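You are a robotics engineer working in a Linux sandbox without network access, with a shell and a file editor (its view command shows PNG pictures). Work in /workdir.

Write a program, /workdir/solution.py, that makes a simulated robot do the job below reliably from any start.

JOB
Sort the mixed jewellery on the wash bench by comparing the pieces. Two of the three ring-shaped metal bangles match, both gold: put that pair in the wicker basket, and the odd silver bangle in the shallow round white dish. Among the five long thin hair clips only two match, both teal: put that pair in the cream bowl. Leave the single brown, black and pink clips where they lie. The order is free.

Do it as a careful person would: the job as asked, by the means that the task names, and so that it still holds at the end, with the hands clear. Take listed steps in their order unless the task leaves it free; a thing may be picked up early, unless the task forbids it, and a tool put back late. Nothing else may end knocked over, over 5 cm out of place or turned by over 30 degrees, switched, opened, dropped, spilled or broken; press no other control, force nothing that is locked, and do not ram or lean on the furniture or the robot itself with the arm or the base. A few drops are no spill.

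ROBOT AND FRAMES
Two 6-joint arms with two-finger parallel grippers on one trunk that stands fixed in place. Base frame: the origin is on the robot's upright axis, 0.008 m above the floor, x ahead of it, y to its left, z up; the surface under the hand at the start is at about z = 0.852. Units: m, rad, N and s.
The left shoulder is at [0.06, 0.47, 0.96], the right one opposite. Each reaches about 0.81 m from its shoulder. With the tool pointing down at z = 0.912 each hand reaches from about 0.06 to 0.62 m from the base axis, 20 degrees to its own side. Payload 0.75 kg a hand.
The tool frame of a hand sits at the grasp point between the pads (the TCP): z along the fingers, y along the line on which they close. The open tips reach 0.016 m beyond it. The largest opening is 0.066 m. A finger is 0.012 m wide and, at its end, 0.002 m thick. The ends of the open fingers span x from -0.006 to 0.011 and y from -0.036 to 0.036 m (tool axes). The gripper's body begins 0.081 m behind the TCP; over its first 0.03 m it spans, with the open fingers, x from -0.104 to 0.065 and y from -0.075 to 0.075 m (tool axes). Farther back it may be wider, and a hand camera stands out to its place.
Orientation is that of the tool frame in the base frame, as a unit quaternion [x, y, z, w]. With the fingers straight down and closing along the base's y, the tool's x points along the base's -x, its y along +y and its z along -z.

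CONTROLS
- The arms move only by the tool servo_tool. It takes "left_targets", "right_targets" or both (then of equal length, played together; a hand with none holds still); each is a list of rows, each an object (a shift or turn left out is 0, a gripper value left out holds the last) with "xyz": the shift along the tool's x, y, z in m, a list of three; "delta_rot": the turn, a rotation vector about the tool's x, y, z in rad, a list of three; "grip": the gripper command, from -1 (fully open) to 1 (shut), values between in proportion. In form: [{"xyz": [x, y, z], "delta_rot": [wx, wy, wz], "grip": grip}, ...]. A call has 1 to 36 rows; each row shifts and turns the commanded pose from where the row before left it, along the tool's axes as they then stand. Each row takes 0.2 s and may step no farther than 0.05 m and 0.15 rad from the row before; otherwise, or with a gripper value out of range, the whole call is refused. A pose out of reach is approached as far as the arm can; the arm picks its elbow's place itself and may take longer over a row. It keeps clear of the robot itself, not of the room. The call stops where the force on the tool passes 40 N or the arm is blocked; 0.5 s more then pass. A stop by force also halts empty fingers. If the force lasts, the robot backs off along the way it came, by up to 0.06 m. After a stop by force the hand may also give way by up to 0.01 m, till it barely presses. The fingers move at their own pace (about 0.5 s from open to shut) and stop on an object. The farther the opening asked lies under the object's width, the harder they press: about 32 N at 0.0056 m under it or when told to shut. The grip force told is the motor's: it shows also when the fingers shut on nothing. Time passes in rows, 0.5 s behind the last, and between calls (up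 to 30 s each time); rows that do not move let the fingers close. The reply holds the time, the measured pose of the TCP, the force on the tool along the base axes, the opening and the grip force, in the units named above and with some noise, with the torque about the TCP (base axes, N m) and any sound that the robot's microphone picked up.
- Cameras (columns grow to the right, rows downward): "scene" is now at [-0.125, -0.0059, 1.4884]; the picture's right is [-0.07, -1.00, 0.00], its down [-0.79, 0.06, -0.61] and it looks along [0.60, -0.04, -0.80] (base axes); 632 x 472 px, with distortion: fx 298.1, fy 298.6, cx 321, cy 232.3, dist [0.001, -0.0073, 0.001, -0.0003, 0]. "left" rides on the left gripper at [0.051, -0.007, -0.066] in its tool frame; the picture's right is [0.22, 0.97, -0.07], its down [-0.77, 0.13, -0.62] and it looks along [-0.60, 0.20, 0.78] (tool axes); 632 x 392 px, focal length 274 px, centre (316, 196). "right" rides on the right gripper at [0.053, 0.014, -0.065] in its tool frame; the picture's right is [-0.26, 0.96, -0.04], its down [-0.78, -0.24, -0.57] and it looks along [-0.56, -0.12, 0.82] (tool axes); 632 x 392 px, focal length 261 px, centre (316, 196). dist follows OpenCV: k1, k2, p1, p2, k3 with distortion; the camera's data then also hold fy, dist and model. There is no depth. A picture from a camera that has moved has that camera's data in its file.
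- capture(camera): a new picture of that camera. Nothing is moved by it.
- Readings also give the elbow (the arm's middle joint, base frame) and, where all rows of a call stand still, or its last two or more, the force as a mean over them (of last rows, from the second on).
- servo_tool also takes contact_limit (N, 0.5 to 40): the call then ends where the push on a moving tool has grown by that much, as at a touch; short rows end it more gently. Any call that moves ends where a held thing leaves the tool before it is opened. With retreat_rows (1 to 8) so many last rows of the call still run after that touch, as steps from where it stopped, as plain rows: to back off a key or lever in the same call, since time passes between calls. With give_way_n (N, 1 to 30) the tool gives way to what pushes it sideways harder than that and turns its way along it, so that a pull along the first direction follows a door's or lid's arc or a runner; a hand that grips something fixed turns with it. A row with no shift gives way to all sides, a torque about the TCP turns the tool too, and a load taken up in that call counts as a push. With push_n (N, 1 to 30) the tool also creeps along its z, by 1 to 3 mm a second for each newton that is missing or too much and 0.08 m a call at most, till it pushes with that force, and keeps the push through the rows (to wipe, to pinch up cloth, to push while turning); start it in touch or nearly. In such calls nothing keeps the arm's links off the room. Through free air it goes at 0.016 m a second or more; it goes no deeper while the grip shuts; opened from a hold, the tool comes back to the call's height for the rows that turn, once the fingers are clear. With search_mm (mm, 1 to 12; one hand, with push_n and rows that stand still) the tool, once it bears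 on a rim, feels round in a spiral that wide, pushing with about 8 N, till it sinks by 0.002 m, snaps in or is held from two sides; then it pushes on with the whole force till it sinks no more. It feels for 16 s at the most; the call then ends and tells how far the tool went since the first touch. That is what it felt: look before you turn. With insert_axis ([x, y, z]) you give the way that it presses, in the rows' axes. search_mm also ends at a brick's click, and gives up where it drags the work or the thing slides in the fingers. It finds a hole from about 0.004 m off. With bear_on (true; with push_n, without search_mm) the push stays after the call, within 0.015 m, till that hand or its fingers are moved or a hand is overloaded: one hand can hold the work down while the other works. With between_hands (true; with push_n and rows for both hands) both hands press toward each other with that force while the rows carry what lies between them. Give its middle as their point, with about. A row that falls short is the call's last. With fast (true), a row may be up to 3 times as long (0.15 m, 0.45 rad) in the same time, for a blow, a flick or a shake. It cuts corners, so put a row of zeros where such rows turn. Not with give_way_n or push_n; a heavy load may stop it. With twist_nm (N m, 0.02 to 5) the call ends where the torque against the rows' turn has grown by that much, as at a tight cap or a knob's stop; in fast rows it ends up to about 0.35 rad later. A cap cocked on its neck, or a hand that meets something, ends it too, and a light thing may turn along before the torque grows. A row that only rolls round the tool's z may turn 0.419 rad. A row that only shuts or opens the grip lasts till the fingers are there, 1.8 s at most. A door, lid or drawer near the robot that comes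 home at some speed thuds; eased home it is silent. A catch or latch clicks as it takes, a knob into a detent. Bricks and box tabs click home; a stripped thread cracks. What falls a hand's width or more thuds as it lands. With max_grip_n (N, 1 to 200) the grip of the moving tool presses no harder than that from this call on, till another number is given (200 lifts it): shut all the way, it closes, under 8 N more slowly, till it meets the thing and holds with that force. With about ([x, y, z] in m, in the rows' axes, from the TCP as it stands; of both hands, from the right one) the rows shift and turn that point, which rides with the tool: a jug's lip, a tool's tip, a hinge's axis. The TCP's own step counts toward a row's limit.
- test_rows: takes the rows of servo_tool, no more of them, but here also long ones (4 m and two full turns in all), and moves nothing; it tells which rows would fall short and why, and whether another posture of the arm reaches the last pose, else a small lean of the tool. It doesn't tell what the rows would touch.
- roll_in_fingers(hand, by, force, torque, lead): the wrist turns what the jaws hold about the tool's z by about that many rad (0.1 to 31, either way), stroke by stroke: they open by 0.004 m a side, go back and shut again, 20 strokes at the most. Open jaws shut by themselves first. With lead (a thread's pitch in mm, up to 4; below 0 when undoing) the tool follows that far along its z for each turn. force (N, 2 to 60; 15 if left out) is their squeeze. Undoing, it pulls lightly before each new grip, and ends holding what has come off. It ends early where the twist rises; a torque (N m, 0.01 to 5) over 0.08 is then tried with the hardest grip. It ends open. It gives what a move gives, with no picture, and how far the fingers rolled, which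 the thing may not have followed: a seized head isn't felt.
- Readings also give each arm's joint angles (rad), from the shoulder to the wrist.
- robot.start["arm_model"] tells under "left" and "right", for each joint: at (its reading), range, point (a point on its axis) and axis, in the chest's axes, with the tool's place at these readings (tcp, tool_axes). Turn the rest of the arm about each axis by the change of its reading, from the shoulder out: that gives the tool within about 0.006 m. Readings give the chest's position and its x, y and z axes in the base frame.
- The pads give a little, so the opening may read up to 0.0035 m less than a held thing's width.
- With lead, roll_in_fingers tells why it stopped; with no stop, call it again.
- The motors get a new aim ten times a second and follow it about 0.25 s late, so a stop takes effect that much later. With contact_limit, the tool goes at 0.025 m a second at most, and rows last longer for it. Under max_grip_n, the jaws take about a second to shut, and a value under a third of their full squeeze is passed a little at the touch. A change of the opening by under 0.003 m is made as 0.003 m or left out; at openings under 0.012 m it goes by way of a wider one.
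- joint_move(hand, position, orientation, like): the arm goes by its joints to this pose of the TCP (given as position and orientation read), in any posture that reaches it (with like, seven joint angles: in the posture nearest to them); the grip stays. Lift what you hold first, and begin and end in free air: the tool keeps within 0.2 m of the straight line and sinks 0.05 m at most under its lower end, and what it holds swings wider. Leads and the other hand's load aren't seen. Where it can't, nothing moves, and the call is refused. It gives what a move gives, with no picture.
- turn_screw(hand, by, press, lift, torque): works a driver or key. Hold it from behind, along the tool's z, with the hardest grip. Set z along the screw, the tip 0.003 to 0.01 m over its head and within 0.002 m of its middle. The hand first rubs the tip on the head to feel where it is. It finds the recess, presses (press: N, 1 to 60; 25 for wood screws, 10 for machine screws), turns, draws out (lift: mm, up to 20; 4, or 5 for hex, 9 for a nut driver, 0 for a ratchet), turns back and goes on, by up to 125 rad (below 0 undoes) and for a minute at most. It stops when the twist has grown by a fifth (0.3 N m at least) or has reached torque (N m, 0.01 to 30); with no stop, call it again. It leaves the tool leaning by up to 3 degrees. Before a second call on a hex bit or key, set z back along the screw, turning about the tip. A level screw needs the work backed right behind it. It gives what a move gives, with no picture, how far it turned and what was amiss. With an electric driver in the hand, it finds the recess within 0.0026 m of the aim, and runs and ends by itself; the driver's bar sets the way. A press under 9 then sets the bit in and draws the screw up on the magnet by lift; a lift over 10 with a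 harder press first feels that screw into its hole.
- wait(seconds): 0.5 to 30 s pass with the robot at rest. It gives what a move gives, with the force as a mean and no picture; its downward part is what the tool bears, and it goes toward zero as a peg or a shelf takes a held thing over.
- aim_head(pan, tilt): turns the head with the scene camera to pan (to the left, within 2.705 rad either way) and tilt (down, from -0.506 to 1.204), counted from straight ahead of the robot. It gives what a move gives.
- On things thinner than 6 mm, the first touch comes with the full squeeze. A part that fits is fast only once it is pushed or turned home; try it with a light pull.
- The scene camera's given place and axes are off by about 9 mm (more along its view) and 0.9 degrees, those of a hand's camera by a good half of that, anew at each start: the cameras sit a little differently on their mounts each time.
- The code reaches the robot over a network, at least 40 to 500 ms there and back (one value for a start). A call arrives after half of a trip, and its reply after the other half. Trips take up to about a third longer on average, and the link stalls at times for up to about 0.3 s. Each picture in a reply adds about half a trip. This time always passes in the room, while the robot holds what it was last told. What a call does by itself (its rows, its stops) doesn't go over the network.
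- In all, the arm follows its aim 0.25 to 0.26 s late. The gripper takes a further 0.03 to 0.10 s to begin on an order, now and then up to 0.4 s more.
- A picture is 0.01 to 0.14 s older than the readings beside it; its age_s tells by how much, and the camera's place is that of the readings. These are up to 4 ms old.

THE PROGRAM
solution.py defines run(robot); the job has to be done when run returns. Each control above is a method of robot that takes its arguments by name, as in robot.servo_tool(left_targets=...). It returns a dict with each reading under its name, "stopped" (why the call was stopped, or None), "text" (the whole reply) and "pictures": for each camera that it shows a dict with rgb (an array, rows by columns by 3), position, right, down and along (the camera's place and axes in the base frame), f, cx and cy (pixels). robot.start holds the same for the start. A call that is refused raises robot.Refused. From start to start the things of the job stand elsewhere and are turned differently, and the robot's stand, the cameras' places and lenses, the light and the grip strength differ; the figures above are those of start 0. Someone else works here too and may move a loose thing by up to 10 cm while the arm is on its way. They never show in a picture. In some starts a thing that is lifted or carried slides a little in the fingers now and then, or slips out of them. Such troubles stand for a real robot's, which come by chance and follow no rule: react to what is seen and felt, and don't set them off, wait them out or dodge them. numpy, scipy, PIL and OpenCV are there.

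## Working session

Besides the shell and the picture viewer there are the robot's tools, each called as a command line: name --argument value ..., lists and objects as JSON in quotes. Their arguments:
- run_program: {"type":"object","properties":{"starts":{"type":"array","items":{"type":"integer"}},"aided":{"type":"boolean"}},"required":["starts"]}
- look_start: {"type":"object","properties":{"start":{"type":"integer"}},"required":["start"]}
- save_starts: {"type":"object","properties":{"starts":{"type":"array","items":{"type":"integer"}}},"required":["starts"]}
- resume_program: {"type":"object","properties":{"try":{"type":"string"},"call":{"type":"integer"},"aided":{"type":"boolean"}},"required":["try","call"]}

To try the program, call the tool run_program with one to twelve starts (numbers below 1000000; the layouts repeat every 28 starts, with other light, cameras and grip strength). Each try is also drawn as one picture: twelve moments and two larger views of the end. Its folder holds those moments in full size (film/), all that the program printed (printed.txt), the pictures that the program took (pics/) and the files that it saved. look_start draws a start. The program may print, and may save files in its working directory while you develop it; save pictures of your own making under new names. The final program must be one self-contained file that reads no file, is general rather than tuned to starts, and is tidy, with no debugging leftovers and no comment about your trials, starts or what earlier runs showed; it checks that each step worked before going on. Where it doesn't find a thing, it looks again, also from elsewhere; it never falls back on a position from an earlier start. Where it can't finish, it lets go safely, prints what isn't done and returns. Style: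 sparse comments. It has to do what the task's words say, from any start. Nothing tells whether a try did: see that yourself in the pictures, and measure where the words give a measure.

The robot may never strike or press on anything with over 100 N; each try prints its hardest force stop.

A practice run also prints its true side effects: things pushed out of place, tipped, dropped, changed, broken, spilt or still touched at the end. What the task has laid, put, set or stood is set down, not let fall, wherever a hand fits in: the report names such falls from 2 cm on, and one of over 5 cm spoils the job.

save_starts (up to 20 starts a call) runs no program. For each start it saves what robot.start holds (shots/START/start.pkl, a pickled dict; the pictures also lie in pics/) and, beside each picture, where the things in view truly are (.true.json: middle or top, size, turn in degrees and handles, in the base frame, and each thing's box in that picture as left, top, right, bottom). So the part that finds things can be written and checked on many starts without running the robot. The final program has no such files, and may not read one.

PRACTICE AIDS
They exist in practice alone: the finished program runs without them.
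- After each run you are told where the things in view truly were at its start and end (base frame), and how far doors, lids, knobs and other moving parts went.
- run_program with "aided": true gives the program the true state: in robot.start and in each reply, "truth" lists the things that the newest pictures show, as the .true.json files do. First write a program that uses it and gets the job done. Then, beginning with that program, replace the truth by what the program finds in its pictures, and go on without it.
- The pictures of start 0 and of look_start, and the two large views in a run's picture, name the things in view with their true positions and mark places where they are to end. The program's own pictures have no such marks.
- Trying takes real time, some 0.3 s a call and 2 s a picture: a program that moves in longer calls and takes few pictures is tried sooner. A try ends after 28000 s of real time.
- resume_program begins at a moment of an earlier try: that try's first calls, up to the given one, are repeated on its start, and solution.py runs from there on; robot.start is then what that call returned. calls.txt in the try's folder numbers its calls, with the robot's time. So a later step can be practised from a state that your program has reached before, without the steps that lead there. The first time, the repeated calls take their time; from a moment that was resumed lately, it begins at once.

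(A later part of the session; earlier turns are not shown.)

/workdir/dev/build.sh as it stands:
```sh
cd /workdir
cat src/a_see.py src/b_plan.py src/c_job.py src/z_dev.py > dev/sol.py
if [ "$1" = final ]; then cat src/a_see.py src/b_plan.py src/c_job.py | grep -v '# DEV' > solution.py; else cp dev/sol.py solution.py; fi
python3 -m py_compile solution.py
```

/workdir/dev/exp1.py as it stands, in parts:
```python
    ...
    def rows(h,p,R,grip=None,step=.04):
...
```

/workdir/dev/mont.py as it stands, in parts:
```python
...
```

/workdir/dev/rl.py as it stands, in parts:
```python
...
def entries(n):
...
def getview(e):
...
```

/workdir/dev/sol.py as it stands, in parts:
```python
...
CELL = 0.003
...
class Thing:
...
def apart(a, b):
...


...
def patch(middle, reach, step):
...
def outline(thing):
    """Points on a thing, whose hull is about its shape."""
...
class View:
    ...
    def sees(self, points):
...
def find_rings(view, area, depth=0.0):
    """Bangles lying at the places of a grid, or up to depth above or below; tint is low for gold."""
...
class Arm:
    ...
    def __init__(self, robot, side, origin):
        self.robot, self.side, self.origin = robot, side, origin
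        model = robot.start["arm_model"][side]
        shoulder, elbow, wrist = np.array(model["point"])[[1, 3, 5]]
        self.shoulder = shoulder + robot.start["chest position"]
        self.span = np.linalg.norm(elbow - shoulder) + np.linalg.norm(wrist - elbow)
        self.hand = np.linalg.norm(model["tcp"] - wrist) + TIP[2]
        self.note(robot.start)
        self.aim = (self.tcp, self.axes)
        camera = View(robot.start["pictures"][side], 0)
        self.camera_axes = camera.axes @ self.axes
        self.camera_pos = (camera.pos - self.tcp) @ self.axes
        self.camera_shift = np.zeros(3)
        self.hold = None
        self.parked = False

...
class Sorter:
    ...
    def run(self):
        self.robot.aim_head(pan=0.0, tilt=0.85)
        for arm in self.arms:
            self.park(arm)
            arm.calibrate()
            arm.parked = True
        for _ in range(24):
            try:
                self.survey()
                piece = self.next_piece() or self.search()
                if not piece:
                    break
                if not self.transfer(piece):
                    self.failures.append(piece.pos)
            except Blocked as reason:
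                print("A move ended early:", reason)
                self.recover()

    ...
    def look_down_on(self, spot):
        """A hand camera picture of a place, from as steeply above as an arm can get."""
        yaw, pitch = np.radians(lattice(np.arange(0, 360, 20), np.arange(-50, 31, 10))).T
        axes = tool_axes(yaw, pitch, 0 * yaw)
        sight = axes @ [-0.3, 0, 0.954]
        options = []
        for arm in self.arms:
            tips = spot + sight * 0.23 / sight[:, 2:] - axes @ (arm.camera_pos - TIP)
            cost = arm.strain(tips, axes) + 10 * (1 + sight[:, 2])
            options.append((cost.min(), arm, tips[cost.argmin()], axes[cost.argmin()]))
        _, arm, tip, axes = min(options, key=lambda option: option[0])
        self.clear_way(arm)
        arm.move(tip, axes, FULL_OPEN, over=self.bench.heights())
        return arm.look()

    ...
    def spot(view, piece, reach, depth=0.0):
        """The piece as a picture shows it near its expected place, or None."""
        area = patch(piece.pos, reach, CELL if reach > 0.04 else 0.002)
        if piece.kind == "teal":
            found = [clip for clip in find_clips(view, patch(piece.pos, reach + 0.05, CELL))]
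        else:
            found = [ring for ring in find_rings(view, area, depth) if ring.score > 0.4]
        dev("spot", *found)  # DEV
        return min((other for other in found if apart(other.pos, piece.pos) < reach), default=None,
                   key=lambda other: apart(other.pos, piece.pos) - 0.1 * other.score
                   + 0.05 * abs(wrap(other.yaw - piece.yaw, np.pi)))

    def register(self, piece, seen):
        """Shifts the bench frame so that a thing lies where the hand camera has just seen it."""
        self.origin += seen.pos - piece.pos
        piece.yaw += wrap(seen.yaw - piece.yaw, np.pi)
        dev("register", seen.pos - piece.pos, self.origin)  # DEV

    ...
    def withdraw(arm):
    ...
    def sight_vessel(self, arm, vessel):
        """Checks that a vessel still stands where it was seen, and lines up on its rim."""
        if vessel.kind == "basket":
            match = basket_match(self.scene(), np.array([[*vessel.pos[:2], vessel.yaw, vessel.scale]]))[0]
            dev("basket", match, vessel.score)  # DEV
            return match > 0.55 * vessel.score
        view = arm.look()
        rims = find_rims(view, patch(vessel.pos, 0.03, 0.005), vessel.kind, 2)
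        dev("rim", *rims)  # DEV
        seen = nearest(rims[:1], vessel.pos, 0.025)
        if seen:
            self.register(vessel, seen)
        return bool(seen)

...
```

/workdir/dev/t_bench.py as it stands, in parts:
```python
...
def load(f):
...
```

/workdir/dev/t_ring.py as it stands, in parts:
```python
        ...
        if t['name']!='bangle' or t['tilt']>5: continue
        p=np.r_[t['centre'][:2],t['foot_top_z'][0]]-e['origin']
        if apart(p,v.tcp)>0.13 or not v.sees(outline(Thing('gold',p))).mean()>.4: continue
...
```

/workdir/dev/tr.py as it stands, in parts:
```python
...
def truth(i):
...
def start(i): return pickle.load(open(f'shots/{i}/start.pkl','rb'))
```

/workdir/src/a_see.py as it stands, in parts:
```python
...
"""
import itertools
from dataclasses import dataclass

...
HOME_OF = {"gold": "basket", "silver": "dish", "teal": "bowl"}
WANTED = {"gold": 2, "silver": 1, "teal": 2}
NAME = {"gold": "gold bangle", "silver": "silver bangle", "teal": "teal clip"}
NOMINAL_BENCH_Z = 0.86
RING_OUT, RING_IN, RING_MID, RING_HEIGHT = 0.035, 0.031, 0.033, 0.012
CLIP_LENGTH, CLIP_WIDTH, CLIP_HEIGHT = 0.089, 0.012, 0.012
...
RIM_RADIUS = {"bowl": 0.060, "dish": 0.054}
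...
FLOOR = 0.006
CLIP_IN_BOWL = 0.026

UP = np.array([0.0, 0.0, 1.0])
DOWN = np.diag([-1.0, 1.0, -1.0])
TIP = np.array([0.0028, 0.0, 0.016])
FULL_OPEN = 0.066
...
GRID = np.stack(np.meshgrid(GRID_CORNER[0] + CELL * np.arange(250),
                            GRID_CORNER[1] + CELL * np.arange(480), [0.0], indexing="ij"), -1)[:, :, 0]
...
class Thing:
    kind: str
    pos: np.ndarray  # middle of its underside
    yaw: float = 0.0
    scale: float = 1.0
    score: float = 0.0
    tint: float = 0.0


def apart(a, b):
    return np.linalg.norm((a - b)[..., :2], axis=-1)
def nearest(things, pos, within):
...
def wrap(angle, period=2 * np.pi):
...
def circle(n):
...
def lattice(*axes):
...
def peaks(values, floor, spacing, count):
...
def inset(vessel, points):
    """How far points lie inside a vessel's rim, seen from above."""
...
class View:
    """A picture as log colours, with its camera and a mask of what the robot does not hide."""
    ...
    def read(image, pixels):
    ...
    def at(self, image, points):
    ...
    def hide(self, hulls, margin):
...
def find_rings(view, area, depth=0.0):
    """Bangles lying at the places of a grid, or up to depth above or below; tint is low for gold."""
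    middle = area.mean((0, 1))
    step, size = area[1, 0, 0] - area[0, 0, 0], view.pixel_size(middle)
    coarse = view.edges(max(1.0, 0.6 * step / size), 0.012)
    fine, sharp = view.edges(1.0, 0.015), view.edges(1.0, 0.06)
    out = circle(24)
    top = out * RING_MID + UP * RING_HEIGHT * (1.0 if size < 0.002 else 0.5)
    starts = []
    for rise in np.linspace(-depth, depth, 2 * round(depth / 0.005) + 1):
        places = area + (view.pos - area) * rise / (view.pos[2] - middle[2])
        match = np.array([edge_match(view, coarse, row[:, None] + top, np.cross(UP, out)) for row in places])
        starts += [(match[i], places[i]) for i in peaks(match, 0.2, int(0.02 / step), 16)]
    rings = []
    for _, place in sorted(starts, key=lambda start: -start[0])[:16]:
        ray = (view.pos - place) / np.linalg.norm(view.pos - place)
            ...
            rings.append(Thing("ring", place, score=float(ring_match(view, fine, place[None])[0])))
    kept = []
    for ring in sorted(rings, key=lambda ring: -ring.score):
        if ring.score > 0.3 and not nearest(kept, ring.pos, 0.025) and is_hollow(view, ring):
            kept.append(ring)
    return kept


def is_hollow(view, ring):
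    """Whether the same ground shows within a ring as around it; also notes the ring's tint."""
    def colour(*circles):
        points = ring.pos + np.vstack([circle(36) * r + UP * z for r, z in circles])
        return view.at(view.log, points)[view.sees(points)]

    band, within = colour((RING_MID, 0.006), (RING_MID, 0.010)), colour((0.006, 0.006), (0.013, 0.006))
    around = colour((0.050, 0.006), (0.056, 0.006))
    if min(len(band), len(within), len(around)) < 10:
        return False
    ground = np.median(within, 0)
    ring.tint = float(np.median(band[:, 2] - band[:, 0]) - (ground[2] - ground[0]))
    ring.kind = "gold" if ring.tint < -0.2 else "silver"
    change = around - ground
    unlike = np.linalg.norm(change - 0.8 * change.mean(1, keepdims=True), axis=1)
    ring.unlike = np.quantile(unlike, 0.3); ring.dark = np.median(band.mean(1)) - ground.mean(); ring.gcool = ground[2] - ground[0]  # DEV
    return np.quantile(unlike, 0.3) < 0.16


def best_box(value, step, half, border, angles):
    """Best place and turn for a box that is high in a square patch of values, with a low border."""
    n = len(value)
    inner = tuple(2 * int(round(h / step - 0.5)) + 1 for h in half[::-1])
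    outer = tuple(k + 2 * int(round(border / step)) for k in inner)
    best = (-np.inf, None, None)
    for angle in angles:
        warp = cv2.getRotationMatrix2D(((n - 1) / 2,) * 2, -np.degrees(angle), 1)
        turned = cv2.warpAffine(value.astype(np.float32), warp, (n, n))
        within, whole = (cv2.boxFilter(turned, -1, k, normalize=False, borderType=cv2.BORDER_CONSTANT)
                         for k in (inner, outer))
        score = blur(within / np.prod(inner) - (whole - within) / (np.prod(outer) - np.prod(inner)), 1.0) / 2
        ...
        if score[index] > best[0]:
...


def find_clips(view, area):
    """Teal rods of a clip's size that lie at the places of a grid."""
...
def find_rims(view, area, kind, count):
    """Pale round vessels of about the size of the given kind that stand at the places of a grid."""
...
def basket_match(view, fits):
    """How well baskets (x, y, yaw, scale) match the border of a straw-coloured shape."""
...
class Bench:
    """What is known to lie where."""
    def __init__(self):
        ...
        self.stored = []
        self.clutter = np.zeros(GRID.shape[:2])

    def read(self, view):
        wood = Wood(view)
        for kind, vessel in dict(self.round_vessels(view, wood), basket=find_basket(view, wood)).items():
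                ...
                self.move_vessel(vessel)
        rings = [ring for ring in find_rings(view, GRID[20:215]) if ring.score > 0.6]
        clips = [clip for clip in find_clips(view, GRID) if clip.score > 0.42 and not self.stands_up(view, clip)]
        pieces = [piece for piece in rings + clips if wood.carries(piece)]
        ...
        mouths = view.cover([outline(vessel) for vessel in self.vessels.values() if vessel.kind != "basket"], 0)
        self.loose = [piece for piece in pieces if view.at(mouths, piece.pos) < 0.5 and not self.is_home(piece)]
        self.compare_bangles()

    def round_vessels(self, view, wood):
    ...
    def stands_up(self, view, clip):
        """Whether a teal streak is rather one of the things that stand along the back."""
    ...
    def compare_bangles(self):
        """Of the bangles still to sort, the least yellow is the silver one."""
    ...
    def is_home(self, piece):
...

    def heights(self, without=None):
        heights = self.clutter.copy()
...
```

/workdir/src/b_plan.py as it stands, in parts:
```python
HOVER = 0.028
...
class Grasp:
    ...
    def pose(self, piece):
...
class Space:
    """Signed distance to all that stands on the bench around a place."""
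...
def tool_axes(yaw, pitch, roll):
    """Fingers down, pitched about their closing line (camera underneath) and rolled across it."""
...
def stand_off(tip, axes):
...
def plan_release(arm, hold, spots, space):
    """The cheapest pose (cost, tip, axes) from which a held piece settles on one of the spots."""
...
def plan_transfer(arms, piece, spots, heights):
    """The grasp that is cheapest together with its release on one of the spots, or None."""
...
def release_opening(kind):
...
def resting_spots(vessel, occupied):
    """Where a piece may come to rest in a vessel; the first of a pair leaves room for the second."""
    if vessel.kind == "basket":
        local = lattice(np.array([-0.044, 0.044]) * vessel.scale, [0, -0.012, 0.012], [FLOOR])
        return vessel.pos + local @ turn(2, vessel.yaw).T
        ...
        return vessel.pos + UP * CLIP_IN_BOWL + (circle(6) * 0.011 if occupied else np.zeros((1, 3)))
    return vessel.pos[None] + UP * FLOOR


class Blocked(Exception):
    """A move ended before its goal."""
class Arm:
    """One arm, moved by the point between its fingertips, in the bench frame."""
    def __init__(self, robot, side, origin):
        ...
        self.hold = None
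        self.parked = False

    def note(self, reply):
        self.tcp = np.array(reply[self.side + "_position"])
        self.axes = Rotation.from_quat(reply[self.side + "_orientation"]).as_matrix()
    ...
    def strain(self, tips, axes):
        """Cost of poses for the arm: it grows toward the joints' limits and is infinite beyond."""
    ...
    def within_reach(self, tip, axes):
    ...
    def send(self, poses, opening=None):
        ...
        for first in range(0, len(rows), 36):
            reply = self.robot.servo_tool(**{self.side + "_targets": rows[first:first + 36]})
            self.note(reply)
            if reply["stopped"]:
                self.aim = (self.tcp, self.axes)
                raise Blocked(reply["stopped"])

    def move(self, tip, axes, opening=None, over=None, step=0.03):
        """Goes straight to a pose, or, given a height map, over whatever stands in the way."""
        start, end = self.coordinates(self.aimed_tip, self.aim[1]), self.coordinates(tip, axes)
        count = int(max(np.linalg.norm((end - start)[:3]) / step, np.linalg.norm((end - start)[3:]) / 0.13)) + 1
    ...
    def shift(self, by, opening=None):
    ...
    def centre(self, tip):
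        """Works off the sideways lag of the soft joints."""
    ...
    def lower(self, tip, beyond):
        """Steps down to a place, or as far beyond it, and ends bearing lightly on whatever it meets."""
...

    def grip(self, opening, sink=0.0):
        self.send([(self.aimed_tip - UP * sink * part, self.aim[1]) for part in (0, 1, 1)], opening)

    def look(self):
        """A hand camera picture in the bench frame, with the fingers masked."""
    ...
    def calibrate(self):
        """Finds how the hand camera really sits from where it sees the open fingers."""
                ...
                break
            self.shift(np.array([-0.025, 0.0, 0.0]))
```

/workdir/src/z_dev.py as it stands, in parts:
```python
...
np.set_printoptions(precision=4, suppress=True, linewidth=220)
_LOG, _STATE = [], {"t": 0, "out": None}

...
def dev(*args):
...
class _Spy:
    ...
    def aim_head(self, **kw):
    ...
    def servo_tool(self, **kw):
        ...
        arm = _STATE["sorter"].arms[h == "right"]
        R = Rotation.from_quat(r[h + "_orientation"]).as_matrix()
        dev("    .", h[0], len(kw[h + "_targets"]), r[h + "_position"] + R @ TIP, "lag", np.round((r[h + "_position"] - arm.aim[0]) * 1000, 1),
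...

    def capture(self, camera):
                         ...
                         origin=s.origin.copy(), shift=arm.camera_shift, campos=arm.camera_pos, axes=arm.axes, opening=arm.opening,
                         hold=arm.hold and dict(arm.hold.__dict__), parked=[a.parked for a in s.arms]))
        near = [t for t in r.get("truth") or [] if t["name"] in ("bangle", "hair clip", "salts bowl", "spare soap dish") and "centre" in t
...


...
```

View /workdir/dev/m0.png

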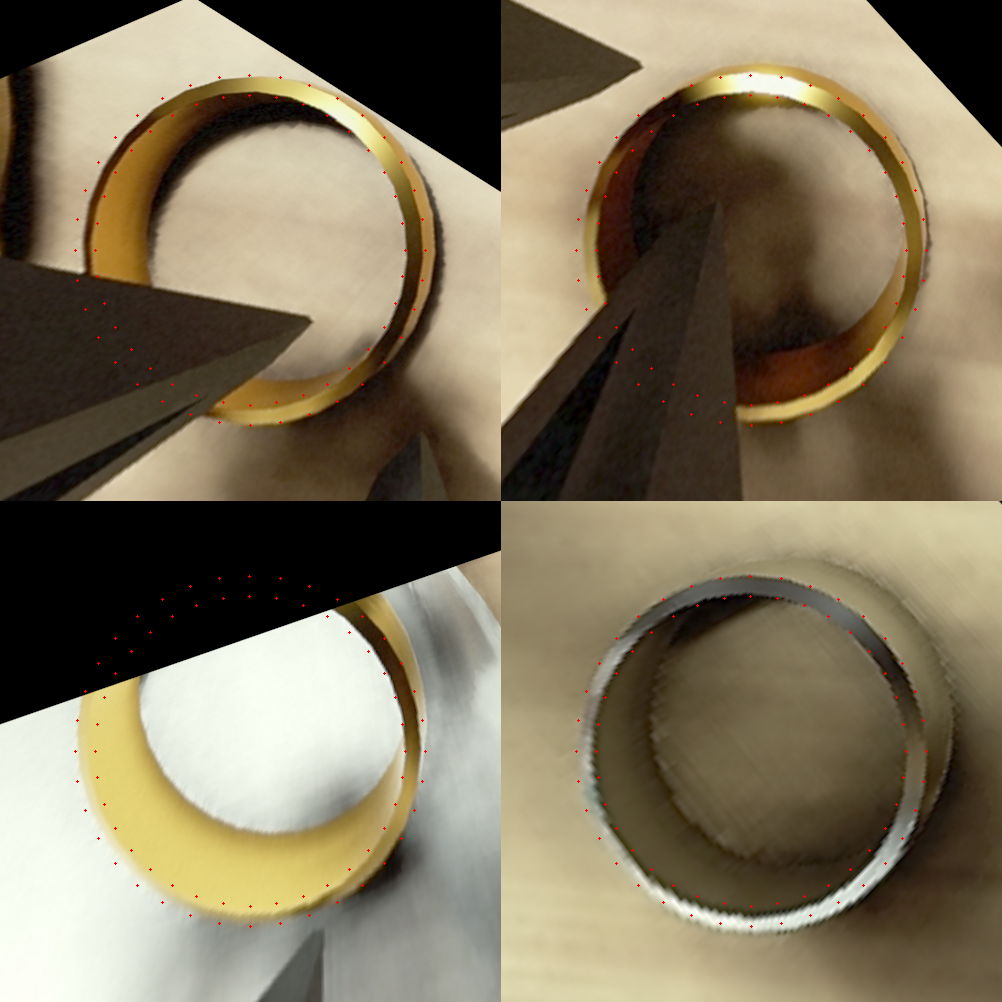

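```bash
cd /workdir && cat > dev/t_dim2.py <<'E'
import sys; sys.path[:0]=['dev']
from rl import *
D=[]
for n in sys.argv[1:]:
  for k,e in enumerate(entries(n)):
    if e['cam']=='scene' or k<2: continue
    v,pic=getview(e)
    for t in e['truth']:
        if t['name']!='bangle' or t['tilt']>5: continue
        p=np.r_[t['centre'][:2],t['foot_top_z'][0]]-e['origin']
        if apart(p,v.tcp)>0.13 or not v.sees(outline(Thing('gold',p))).mean()>.7: continue
        if any(np.linalg.norm(v.pos+e['origin']-d[3])<.01 for d in D): continue
        D.append((v,p,k,v.pos+e['origin']))
sol.is_hollow=lambda v,r: True
print(len(D))
for o,i,h in [(35,31,12),(35,32,12),(34,31,12),(34,31,11),(34,30,12),(33,30,12),(33,30,10.5),(33.5,29.5,11)]:
    sol.RING_OUT,sol.RING_IN,sol.RING_MID,sol.RING_HEIGHT=o/1e3,i/1e3,(o+i)/2e3,h/1e3
    R=[]
    for v,p,k,_ in D:
        r=sol.find_rings(v,patch(p,0.025,CELL),0.02)
        if r and apart(r[0].pos,p)<.025: R.append([v.pos[2]-p[2],*(r[0].pos-p),r[0].score])
    R=np.array(R); c=np.polyfit(R[:,0],R[:,3],1)
    print(o,i,h,len(R),'score %.3f slope %.3f icpt %.4f res %.4f'%(R[:,4].mean(),*c,np.std(R[:,3]-np.polyval(c,R[:,0]))),R[:,1:4].mean(0))
E
python3 dev/t_dim2.py 7
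```

```text
21
35 31 12 21 score 0.852 slope -0.081 icpt 0.0033 res 0.0030 [ 0.0055  0.0022 -0.0104]
35 32 12 21 score 0.863 slope -0.101 icpt 0.0041 res 0.0035 [ 0.0061  0.0018 -0.0129]
34 31 12 21 score 0.862 slope -0.062 icpt 0.0027 res 0.0033 [ 0.0043  0.0028 -0.0077]
34 31 11 21 score 0.866 slope -0.063 icpt 0.0038 res 0.0033 [ 0.0041  0.0028 -0.0068]
34 30 12 21 score 0.844 slope -0.046 icpt 0.0027 res 0.0028 [ 0.0037  0.0033 -0.0051]
33 30 12 21 score 0.858 slope -0.029 icpt 0.0023 res 0.0032 [ 0.0024  0.0037 -0.0025]
33 30 10.5 21 score 0.867 slope -0.020 icpt 0.0026 res 0.0040 [ 0.0022  0.0038 -0.0008]
33.5 29.5 11 21 score 0.850 slope -0.033 icpt 0.0036 res 0.0028 [ 0.0027  0.0037 -0.0019]
```

```bash
cd /workdir && python3 - <<'E'
import re
p='src/a_see.py'; s=open(p).read()
s=s.replace("RING_OUT, RING_IN, RING_MID, RING_HEIGHT = 0.035, 0.031, 0.033, 0.012","RING_OUT, RING_IN, RING_MID, RING_HEIGHT = 0.033, 0.030, 0.0315, 0.011")
a=s.index("    kept = []\n    for ring in sorted(rings"); b=s.index("def best_box")
s=s[:a]+'''    kept = []
    for ring in sorted(rings, key=lambda ring: -ring.score):
        if ring.score > 0.3 and not nearest(kept, ring.pos, 0.025):
            ring.tint = ring_tint(view, ring)
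            kept.append(ring)
    return kept


def colours_round(view, ring, *circles):
    points = ring.pos + np.vstack([circle(36) * radius + UP * height for radius, height in circles])
    return view.at(view.log, points)[view.sees(points)]


def ring_tint(view, ring):
    """How much bluer a ring is than its ground: about zero for silver, well below for gold."""
    band = colours_round(view, ring, (RING_MID, 0.006), (RING_MID, RING_HEIGHT))
    ground = colours_round(view, ring, (0.012, 0.006), (0.050, 0.006))
    if min(len(band), len(ground)) < 10:
        return 0.0
    red, _, blue = np.log(np.exp(band).mean(0) / np.exp(ground).mean(0))
    ring.ab = np.log(np.exp(band).mean(0)); ring.ag = np.log(np.exp(ground).mean(0))  # DEV
    return float(blue - red)


def is_hollow(view, ring):
    """Whether the same ground shows within a ring as around it."""
    within = colours_round(view, ring, (0.006, 0.006), (0.013, 0.006))
    around = colours_round(view, ring, (0.050, 0.006), (0.056, 0.006))
    if min(len(within), len(around)) < 10:
        return False
    band = colours_round(view, ring, (RING_MID, 0.006), (RING_MID, 0.010)); g = np.median(within, 0)  # DEV
    ring.old = float(np.median(band[:, 2] - band[:, 0]) - (g[2] - g[0]))  # DEV
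    change = around - np.median(within, 0)
    return np.quantile(np.linalg.norm(change - 0.8 * change.mean(1, keepdims=True), axis=1), 0.3) < 0.16


'''+s[b:]
open(p,'w').write(s)
E
sh dev/build.sh
cat > dev/t_tint.py <<'E'
import sys; sys.path[:0]=['dev']
from rl import *; from tr import *
out={}
for i in range(28):
    st=start(i); T=[t for t in truth(i) if t['name']=='bangle']
    ys=min(t['centre'][1] for t in T)
    for cam in ('scene','left','right'):
        v=View(st['pictures'][cam],0)
        for t in json.load(open(f'shots/{i}/pics/000_{cam}.true.json'))['things']:
            if t['name']!='bangle': continue
            p=np.r_[t['centre'][:2],t['foot_top_z'][0]]
            if v.sees(outline(Thing('gold',p))).mean()<.9: continue
            R=[r for r in find_rings(v,patch(p,0.04,CELL),0.015*(cam!='scene')) if r.score>.7]
            if not R: continue
            r=R[0]; r.old=9; is_hollow(v,r)
            out.setdefault((cam=='scene','silver' if t['centre'][1]<0.08 else 'gold'),[]).append((i,r.tint,r.old,r.ab[2]-r.ab[0],r.score,(r.pos-p)[2]))
for k,L in sorted(out.items()):
    L=np.array(L); print(k,len(L))
    for j,n in enumerate(['new','old','abs','score','dz'],1): print('  ',n,np.round(np.quantile(L[:,j],[0,.05,.25,.5,.75,.95,1]),3))
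E
python3 dev/t_tint.py
```

```text
(False, 'gold') 35
   new [-0.957 -0.84  -0.654 -0.56  -0.388 -0.264 -0.171]
   old [-1.079 -0.973 -0.787 -0.694 -0.572 -0.343 -0.313]
   abs [-1.719 -1.495 -1.257 -1.134 -0.984 -0.798 -0.693]
   score [0.702 0.812 0.874 0.908 0.92  0.931 0.938]
   dz [-0.019 -0.013 -0.009 -0.002  0.003  0.008  0.016]
(False, 'silver') 8
   new [-0.029 -0.013  0.022  0.139  0.24   0.332  0.341]
   old [-0.034 -0.029 -0.017  0.044  0.115  0.335  0.383]
   abs [-0.582 -0.55  -0.409 -0.376 -0.336 -0.222 -0.209]
   score [0.745 0.764 0.814 0.823 0.838 0.854 0.856]
   dz [-0.015 -0.015 -0.009 -0.005 -0.004  0.001  0.003]
(True, 'gold') 54
   new [-0.706 -0.647 -0.517 -0.444 -0.381 -0.241 -0.131]
   old [-0.776 -0.713 -0.58  -0.486 -0.406 -0.264 -0.063]
   abs [-1.365 -1.254 -1.138 -1.037 -0.936 -0.77  -0.669]
   score [0.723 0.751 0.813 0.869 0.906 0.925 0.936]
   dz [0. 0. 0. 0. 0. 0. 0.]
(True, 'silver') 11
   new [-0.09  -0.082 -0.051 -0.028  0.005  0.024  0.035]
   old [-0.109 -0.094 -0.073 -0.014  0.023  0.105  0.106]
   abs [-0.809 -0.779 -0.682 -0.482 -0.423 -0.37  -0.359]
   score [0.724 0.725 0.742 0.795 0.823 0.865 0.891]
   dz [0. 0. 0. 0. 0. 0. 0.]
```

```bash
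cd /workdir && python3 - <<'E'
p='src/a_see.py'; s=open(p).read()
s=s.replace("""    tint: float = 0.0

""","""    tint: float = 0.0
    close: bool = False  # known from a hand camera rather than from the scene camera

""",1)
s=s.replace("""            ring.tint = ring_tint(view, ring)
""","""            ring.tint = ring_tint(view, ring)
            ring.kind = "gold" if ring.tint < -0.12 else "silver"
""")
s=s.replace("""        self.clutter = np.zeros(GRID.shape[:2])

""","""        self.clutter = np.zeros(GRID.shape[:2])
        self.top = np.zeros(GRID.shape[:2], bool)

""")
s=s.replace("if ring.score > 0.6]\n        clips","if ring.score > 0.6 and is_hollow(view, ring)]\n        clips")
s=s.replace("""        self.loose = [piece for piece in pieces if view.at(mouths, piece.pos) < 0.5 and not self.is_home(piece)]
        self.compare_bangles()
""","""        self.top = wood.top
        self.loose = [piece for piece in self.loose if piece.close]
        self.add([piece for piece in pieces if view.at(mouths, piece.pos) < 0.5 and not self.is_home(piece)])

    def add(self, pieces):
        known = self.loose + self.stored
        for piece in pieces:
            same = nearest([other for other in known if (other.kind == "teal") == (piece.kind == "teal")], piece.pos, 0.035)
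            if same:
                known.remove(same)
            else:
                (self.stored if self.is_home(piece) else self.loose).append(piece)
        self.compare_bangles()
""")
s=s.replace("""    def heights(self, without=None):""","""    def ground(self, points):
        \"\"\"The points, at the height where a clip would lie.\"\"\"
        points = points * [1, 1, 0]
        for kind, vessel in self.vessels.items():
            points[inset(vessel, points) > 0, 2] = CLIP_REST[kind]
        return points

    def free_places(self, heights):
        \"\"\"Bare places on the bench, the roomiest and most central first.\"\"\"
        room = CELL * ndimage.distance_transform_edt(self.top & (heights < 0.002))
        merit = np.minimum(room, 0.07) - 0.08 * apart(GRID, np.array([0.42, 0.0, 0.0]))
        return [Thing("bench", GRID[index]) for index in peaks(merit * (room > 0.045), 0.0, 15, 8)]

    def heights(self, without=None):""")
s=s.replace("CLIP_IN_BOWL = 0.026",'CLIP_REST = {"basket": FLOOR, "bowl": 0.026, "dish": 0.018}')
open(p,'w').write(s)

p='src/b_plan.py'; s=open(p).read()
s=s.replace("CLIP_IN_BOWL",'CLIP_REST["bowl"]').replace("[-0.044, 0.044]","[-0.04, 0.04]")
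s=s.replace("    return vessel.pos[None] + UP * FLOOR\n",'    return vessel.pos[None] + UP * (FLOOR if vessel.kind == "dish" else 0.0)\n')
s=s.replace("""            reply = self.robot.servo_tool(**{self.side + "_targets": rows[first:first + 36]})
            self.note(reply)
            if reply["stopped"]:
                self.aim = (self.tcp, self.axes)
                raise Blocked(reply["stopped"])
""","""            try:
                reply = self.robot.servo_tool(**{self.side + "_targets": rows[first:first + 36]})
                self.note(reply)
            except self.robot.Refused as refusal:
                reply = {"stopped": f"refused: {refusal}"}
            if reply["stopped"]:
                self.aim = (self.tcp, self.axes)
                raise Blocked(reply["stopped"])
""")
open(p,'w').write(s)

p='src/z_dev.py'; s=open(p).read()
s=s.replace("""        R = Rotation.from_quat""","""        _MOVES.append((r["t"], h, r[h + "_position"], r[h + "_orientation"], r[h + "_opening"], bool(arm.hold),
                       [t for t in r.get("truth") or [] if t["name"] in ("bangle", "hair clip") and "centre" in t]))
        R = Rotation.from_quat""").replace('_LOG, _STATE = [], {','_LOG, _MOVES, _STATE = [], [], {')
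s+='        _pickle.dump(_MOVES, open("moves.pkl", "wb"))\n'
open(p,'w').write(s)
E
cat > src/c_job.py <<'E'


class Sorter:
    def __init__(self, robot):
        self.robot = robot
        self.origin = UP * NOMINAL_BENCH_Z
        self.arms = [Arm(robot, side, self.origin) for side in ("left", "right")]
        self.bench = Bench()
        self.failures = []

    def sort(self):
        for _ in range(24):
            try:
                if not self.advance():
                    break
            except Blocked as reason:
                print("A move ended early:", reason)
                self.recover()

    def advance(self):
        """Looks at the bench and deals with one piece; tells whether there was anything to do."""
        self.survey()
        for arm in self.arms:
            if self.holds(arm):
                self.deliver(arm, self.home_of(arm.hold))
                return True
        piece = self.next_piece() or self.search()
        if piece and not self.transfer(piece):
            self.failures.append(piece.pos)
        return bool(piece)

    def finish(self):
        for arm in self.arms:
            for _ in range(3):
                try:
                    self.put_aside(arm)
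                    self.park(arm)
                    break
                except Blocked:
                    self.recover()
        for kind in WANTED:
            if self.bench.missing(kind):
                print(f"Not done: {self.bench.missing(kind)} {NAME[kind]} not seen in the {HOME_OF[kind]}.")
        if not any(map(self.bench.missing, WANTED)):
            print("All five pieces are sorted.")

    def recover(self):
        for arm in self.arms:
            if not arm.parked:
                with contextlib.suppress(Blocked):
                    arm.withdraw()

    def park(self, arm):
        if not arm.parked:
            tip = np.array([0.25, 0.45 * np.sign(arm.shoulder[1]), 0.21]) - self.origin * [1, 1, 0]
            arm.move(tip, DOWN, None if arm.hold else FULL_OPEN, over=self.bench.heights(), step=0.04)
            if not arm.calibrated:
                arm.calibrate()
            arm.parked = True

    def clear_way(self, arm):
        for other in self.arms:
            if other is not arm:
                self.park(other)

    def scene(self):
        view = View(self.robot.capture(camera="scene")["pictures"]["scene"], -UP * NOMINAL_BENCH_Z)
        for arm in self.arms:
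            if not arm.parked:
                body = arm.body(arm.opening)
                parts = [body[body[:, 2] > -0.071], body[body[:, 2] < -0.069]] + ([arm.hold.points()] if arm.hold else [])
                view.hide([arm.tip + part @ arm.axes.T for part in parts], 3)
        return view

    def survey(self):
        for arm in self.arms:
            self.park(arm)
        for pan, tilt in ((0.0, 0.85), (0.25, 0.95), (-0.25, 0.75)):
            if len(self.bench.vessels) < 3:
                self.robot.aim_head(pan=pan, tilt=tilt)
            self.bench.read(self.scene())
            if len(self.bench.vessels) == 3:
                break
        dev("survey", *self.bench.vessels.values(), *self.bench.loose)  # DEV

    def home_of(self, piece):
        return self.bench.vessels.get(HOME_OF[piece.kind])

    def setbacks(self, piece):
        return sum(apart(piece.pos, place) < 0.025 for place in self.failures)

    def next_piece(self):
        pieces = [piece for piece in self.bench.loose
                  if self.home_of(piece) and self.bench.missing(piece.kind) and self.setbacks(piece) < 4]
        return min(pieces, default=None,
                   key=lambda piece: (self.setbacks(piece) // 2, ["gold", "teal", "silver"].index(piece.kind), -piece.score))

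    def search(self):
        """Looks with the hands into the vessels, behind them and elsewhere, till a missing piece shows."""
        bench = self.bench
        for stray in bench.loose:
            if stray.score > 0.7 and not self.setbacks(stray):
                self.failures.append(stray.pos)
                bench.stored = [piece for piece in bench.stored if piece.kind != stray.kind]
        homes = [bench.vessels[HOME_OF[kind]] for kind in sorted(WANTED, key=bench.missing, reverse=True)
                 if HOME_OF[kind] in bench.vessels]
        spots = [home.pos + [ahead, 0, 0] for home in homes for ahead in (0.0, 0.11)]
        for spot in spots + list(lattice([0.30, 0.47], [-0.45, -0.25, 0.25, 0.45], [0.0])):
            if self.next_piece() or not any(bench.missing(kind) and HOME_OF[kind] in bench.vessels for kind in WANTED):
                break
            view, area = self.look_down_on(spot), patch(spot, 0.13, CELL)
            rings = [ring for ring in find_rings(view, area, 0.015) if ring.score > 0.62]
            clips = [clip for clip in find_clips(view, bench.ground(area))
                     if clip.score > 0.45 and not bench.stands_up(view, clip)]
            for piece in rings + clips:
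                piece.close = True
            dev("search", spot, *rings, *clips)  # DEV
            bench.add(rings + clips)
        return self.next_piece()

    def look_down_on(self, spot):
        """A hand camera picture of a place, from as steeply above as an arm can get."""
        yaw, pitch = np.radians(lattice(np.arange(0, 360, 20), np.arange(-50, 51, 10))).T
        axes = tool_axes(yaw, pitch, 0 * yaw)
        sight = axes @ [-0.3, 0, 0.954]
        options = []
        for arm in self.arms:
            tips = spot + sight * 0.23 / sight[:, 2:] - axes @ (arm.camera_pos - TIP)
            cost = arm.strain(tips, axes) + 10 * (1 + sight[:, 2])
            options.append((cost.min(), arm, tips[cost.argmin()], axes[cost.argmin()]))
        cost, arm, tip, axes = min(options, key=lambda option: option[0])
        if np.isfinite(cost):
            self.clear_way(arm)
            arm.move(tip, axes, FULL_OPEN, over=self.bench.heights())
        return arm.look()

    def spots_in(self, target):
        return resting_spots(target, any(HOME_OF[piece.kind] == target.kind for piece in self.bench.stored))

    def plan(self, piece, heights):
        """A grasp and where it takes the piece: home, or else to a place where the other hand can go on."""
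        home = self.home_of(piece)
        grasp = plan_transfer(self.arms, piece, self.spots_in(home), heights)
        if not grasp:
            for place in self.bench.free_places(heights):
                if plan_transfer(self.arms, Thing(piece.kind, place.pos), self.spots_in(home), heights):
                    grasp = plan_transfer(self.arms, piece, self.spots_in(place), heights)
                    if grasp:
                        return grasp, place
        return grasp, home

    def transfer(self, piece):
        for _ in range(4):
            heights = self.bench.heights(without=piece)
            grasp, target = self.plan(piece, heights)
            if not grasp:
                return False
            dev("grasp", piece, grasp.arm.side, np.degrees(grasp.hold.pitch), np.degrees(np.arcsin(grasp.axes[2, 1])), grasp.opening, grasp.cost, target.kind)  # DEV
            self.clear_way(grasp.arm)
            tip, axes = grasp.pose(piece)
            grasp.arm.move(stand_off(tip, axes), axes, grasp.opening, over=heights)
            before = self.origin.copy()
            if not self.sight_piece(grasp.arm, piece):
                return False
            if apart(self.origin, before) < 0.012:
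                return self.pick(piece, grasp) and self.deliver(grasp.arm, target)
        return False

    @staticmethod
    def spot(view, piece, reach, depth=0.0):
        """The piece as a picture shows it near its expected place, or None."""
        if piece.kind == "teal":
            found = find_clips(view, patch(piece.pos, reach + 0.05, CELL))
        else:
            found = [ring for ring in find_rings(view, patch(piece.pos, reach, CELL if reach > 0.04 else 0.002), depth)
                     if ring.score > 0.5]
        dev("spot", *found)  # DEV
        return min((other for other in found if apart(other.pos, piece.pos) < reach), default=None,
                   key=lambda other: apart(other.pos, piece.pos) - 0.1 * other.score
                   + 0.05 * abs(wrap(other.yaw - piece.yaw, np.pi)))

    def register(self, thing, seen):
        """Shifts the bench frame so that a thing lies where a hand camera has just seen it."""
        self.origin += seen.pos - thing.pos
        thing.yaw += wrap(seen.yaw - thing.yaw, np.pi)
        dev("register", seen.pos - thing.pos, self.origin)  # DEV

    def sight_piece(self, arm, piece):
        """Checks from close up that a piece is there and is what it seemed, and lines up on it."""
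        seen = self.spot(arm.look(), piece, 0.055, 0.015)
        if not seen:
            self.bench.loose.remove(piece)
            return False
        if seen.kind != piece.kind and not -0.3 < seen.tint < 0.0:
            self.bench.loose.remove(piece)
            self.bench.add([replace(seen, pos=piece.pos, close=True)])
            return False
        # A large offset is the cameras' error only if the scene camera still sees the piece in its place.
        if apart(seen.pos, piece.pos) > 0.012 and not piece.close and not self.spot(self.scene(), piece, 0.008):
            self.park(arm)
            if not self.spot(self.scene(), piece, 0.008):
                return False
        self.register(piece, seen)
        return True

    def pick(self, piece, grasp):
        arm = grasp.arm
        tip, axes = grasp.pose(piece)
        arm.move(tip + HOVER * UP, axes, step=0.02)
        for _ in range(3):
            arm.centre(tip)
            seen = self.spot(arm.look(), piece, 0.02, 0.01)
            if not seen:
                arm.withdraw()
                return False
            self.register(piece, seen)
            tip, axes = grasp.pose(piece)
            if apart(tip, arm.tip) < 0.004:
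                break
        arm.move(arm.aimed_tip, axes)
        met = arm.lower(tip, 0.015)
        dev("touch", met, arm.tip - tip)  # DEV
        if met:
            self.origin[2] += np.clip(arm.tip[2] - tip[2], -0.009, 0.005)
        width = CLIP_WIDTH if piece.kind == "teal" else RING_OUT - RING_IN
        if arm.tip[2] < tip[2] + 0.007:
            arm.grip(0.0, sink=(grasp.opening - width) / 2 * abs(axes[2, 1]))
        dev("shut", arm.opening)  # DEV
        if 0.4 * width < arm.opening < width + 0.008:
            arm.hold = grasp.hold
            self.bench.loose.remove(piece)
        else:
            arm.grip(grasp.opening)
        arm.withdraw()
        arm.look()  # DEV
        return self.holds(arm)

    @staticmethod
    def holds(arm):
        if arm.hold and arm.opening < 0.0012:
            print(f"The {NAME[arm.hold.kind]} slipped out of the fingers.")
            dev("LOST")  # DEV
            arm.hold = None
        return bool(arm.hold)

    def deliver(self, arm, target):
        for _ in range(4):
            if self.place(arm, self.bench.vessels.get(target.kind, target)):
                return True
            if not arm.hold:
                return False
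            self.survey()
        self.put_aside(arm)
        return False

    def put_aside(self, arm):
        for place in self.bench.free_places(self.bench.heights()):
            if self.holds(arm):
                self.place(arm, place)

    def place(self, arm, target):
        """Sets the held piece down in a vessel or on the bench."""
        hold, heights, spots = arm.hold, self.bench.heights(), self.spots_in(target)
        cost, tip, axes = plan_release(arm, hold, spots, Space(heights, target.pos))
        if not np.isfinite(cost):
            return False
        dev("release", cost, tip + axes @ hold.offset - target.pos, np.degrees(np.arcsin(axes[2, :2])))  # DEV
        arm.move(stand_off(tip, axes), axes, over=heights)
        if not (self.holds(arm) and self.sight_vessel(arm, target)):
            return False
        arm.move(tip + HOVER * UP, axes, step=0.02)
        arm.centre(tip)
        if not (self.holds(arm) and self.sight_vessel(arm, target)):
            arm.withdraw()
            return False
        arm.centre(tip)
        met = arm.lower(tip, 0.0 if target.kind in RIM_RADIUS else 0.012)
        dev("set", met, arm.tip - tip, arm.opening)  # DEV
        arm.hold = None
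        arm.grip(release_opening(hold.kind))
        arm.withdraw()
        resting = Thing(hold.kind, (tip + axes @ hold.offset) * [1, 1, 0] + UP * spots[0, 2])
        return target.kind == "bench" or self.confirm(arm, resting)

    def sight_vessel(self, arm, vessel):
        """Checks that a vessel still stands where it was seen, and lines up on its rim."""
        if vessel.kind == "bench":
            return True
        if vessel.kind == "basket":
            arm.look()  # DEV
            match = basket_match(self.scene(), np.array([[*vessel.pos[:2], vessel.yaw, vessel.scale]]))[0]
            dev("basket", match, vessel.score)  # DEV
            return match > 0.55 * vessel.score
        view = arm.look()
        rims = find_rims(view, patch(vessel.pos, 0.03, 0.005), vessel.kind, 2)
        dev("rim", *rims)  # DEV
        seen = nearest(rims[:1], vessel.pos, 0.025)
        if seen:
            self.register(vessel, seen)
        return bool(seen)

    def confirm(self, arm, resting):
        """Checks that one more piece now lies in the vessel."""
        arm.grip(FULL_OPEN)
        view, missing = arm.look(), self.bench.missing(resting.kind)
        if resting.kind == "teal":
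            found = find_clips(view, patch(resting.pos, 0.07, CELL))
        else:
            found = [ring for ring in [self.spot(view, resting, 0.035, 0.01)] if ring]
        dev("confirm", *found)  # DEV
        self.bench.add([piece for piece in (replace(other, kind=resting.kind) for other in found) if self.bench.is_home(piece)])
        return self.bench.missing(resting.kind) < missing


def run(robot):
    sorter = Sorter(robot)
    try:
        sorter.sort()
    finally:
        sorter.finish()
E
python3 - <<'E'
p='/workdir/src/b_plan.py'; s=open(p).read()
s=s.replace("""        self.parked = False

    def note""","""        self.parked = False
        self.calibrated = False

    def note""")
s=s.replace("""            self.shift(np.array([-0.025, 0.0, 0.0]))
""","""            self.shift(np.array([0.03, 0.0, 0.0]))
        self.calibrated = True
""")
s=s.replace("""    def grip(self, opening, sink""","""    def withdraw(self):
        tip, axes = self.aimed_tip, self.aim[1]
        rise = [tip + UP * height for height in (0.01, 0.022, HOVER + 0.01)]
        back = np.linspace(rise[-1], stand_off(tip, axes) + 0.01 * UP, 4)[1:]
        self.send([(self.within_reach(point, axes), axes) for point in rise + list(back)])

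    def grip(self, opening, sink""")
open(p,'w').write(s)
p='/workdir/src/a_see.py'; s=open(p).read()
s=s.replace("import itertools\nfrom dataclasses import dataclass","import contextlib\nimport itertools\nfrom dataclasses import dataclass, replace")
open(p,'w').write(s)
p='/workdir/src/z_dev.py'; s=open(p).read()
s=s.replace("parked=[a.parked for a in s.arms]))","parked=[a.parked for a in s.arms],\n                         vessels={k: dict(v.__dict__) for k, v in s.bench.vessels.items()}))")
open(p,'w').write(s)
E
sh dev/build.sh && python3 dev/t_bench.py runs/007_start0/pics/*scene.png | cut -c1-400 | sed -n '1p;2p;6p;12p;26p'
```

```text
runs/007_start0/pi 1.0s <basket 0.326,0.039,0.000 y3 k1.00 s0.79 t0.00> <gold 0.277,0.169,0.000 y0 k1.00 s0.92 t-0.35> <silver 0.461,-0.182,0.000 y0 k1.00 s0.89 t-0.06> <gold 0.402,0.213,0.000 y0 k1.00 s0.74 t-0.33> <teal 0.304,-0.324,0.000 y81 k1.00 s0.80 t-0.02> <teal 0.374,-0.326,0.000 y95 k1.00 s0.79 t-0.02>
runs/007_start0/pi 0.9s <bowl 0.318,-0.153,0.000 y0 k1.02 s0.89 t-0.03> <dish 0.508,-0.021,0.000 y0 k1.00 s0.90 t-0.00> <basket 0.327,0.037,0.000 y3 k1.00 s0.73 t0.00> <gold 0.278,0.169,0.000 y0 k1.00 s0.92 t-0.35> <silver 0.461,-0.183,0.000 y0 k1.00 s0.91 t-0.07> <gold 0.402,0.211,0.000 y0 k1.00 s0.88 t-0.32> <teal 0.375,-0.327,0.000 y96 k1.00 s0.80 t-0.02> <teal 0.305,-0.326,0.000 y81 k1.00 s0.7
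runs/007_start0/pi 0.8s <bowl 0.319,-0.153,0.000 y0 k1.02 s0.89 t-0.03> <dish 0.508,-0.021,0.000 y0 k1.00 s0.89 t-0.00> <basket 0.328,0.039,0.000 y2 k0.99 s0.74 t0.00> <silver 0.461,-0.183,0.000 y0 k1.00 s0.91 t-0.07> <gold 0.402,0.211,0.000 y0 k1.00 s0.88 t-0.33> <teal 0.375,-0.327,0.000 y97 k1.00 s0.80 t-0.02> <teal 0.305,-0.326,0.000 y81 k1.00 s0.79 t-0.02>
runs/007_start0/pi 0.8s <bowl 0.318,-0.153,0.000 y0 k1.02 s0.87 t-0.02> <dish 0.508,-0.021,0.000 y0 k0.99 s0.89 t-0.00> <basket 0.328,0.039,0.000 y2 k1.00 s0.74 t0.00> <silver 0.461,-0.183,0.000 y0 k1.00 s0.91 t-0.07> <gold 0.402,0.211,0.000 y0 k1.00 s0.89 t-0.34>
```

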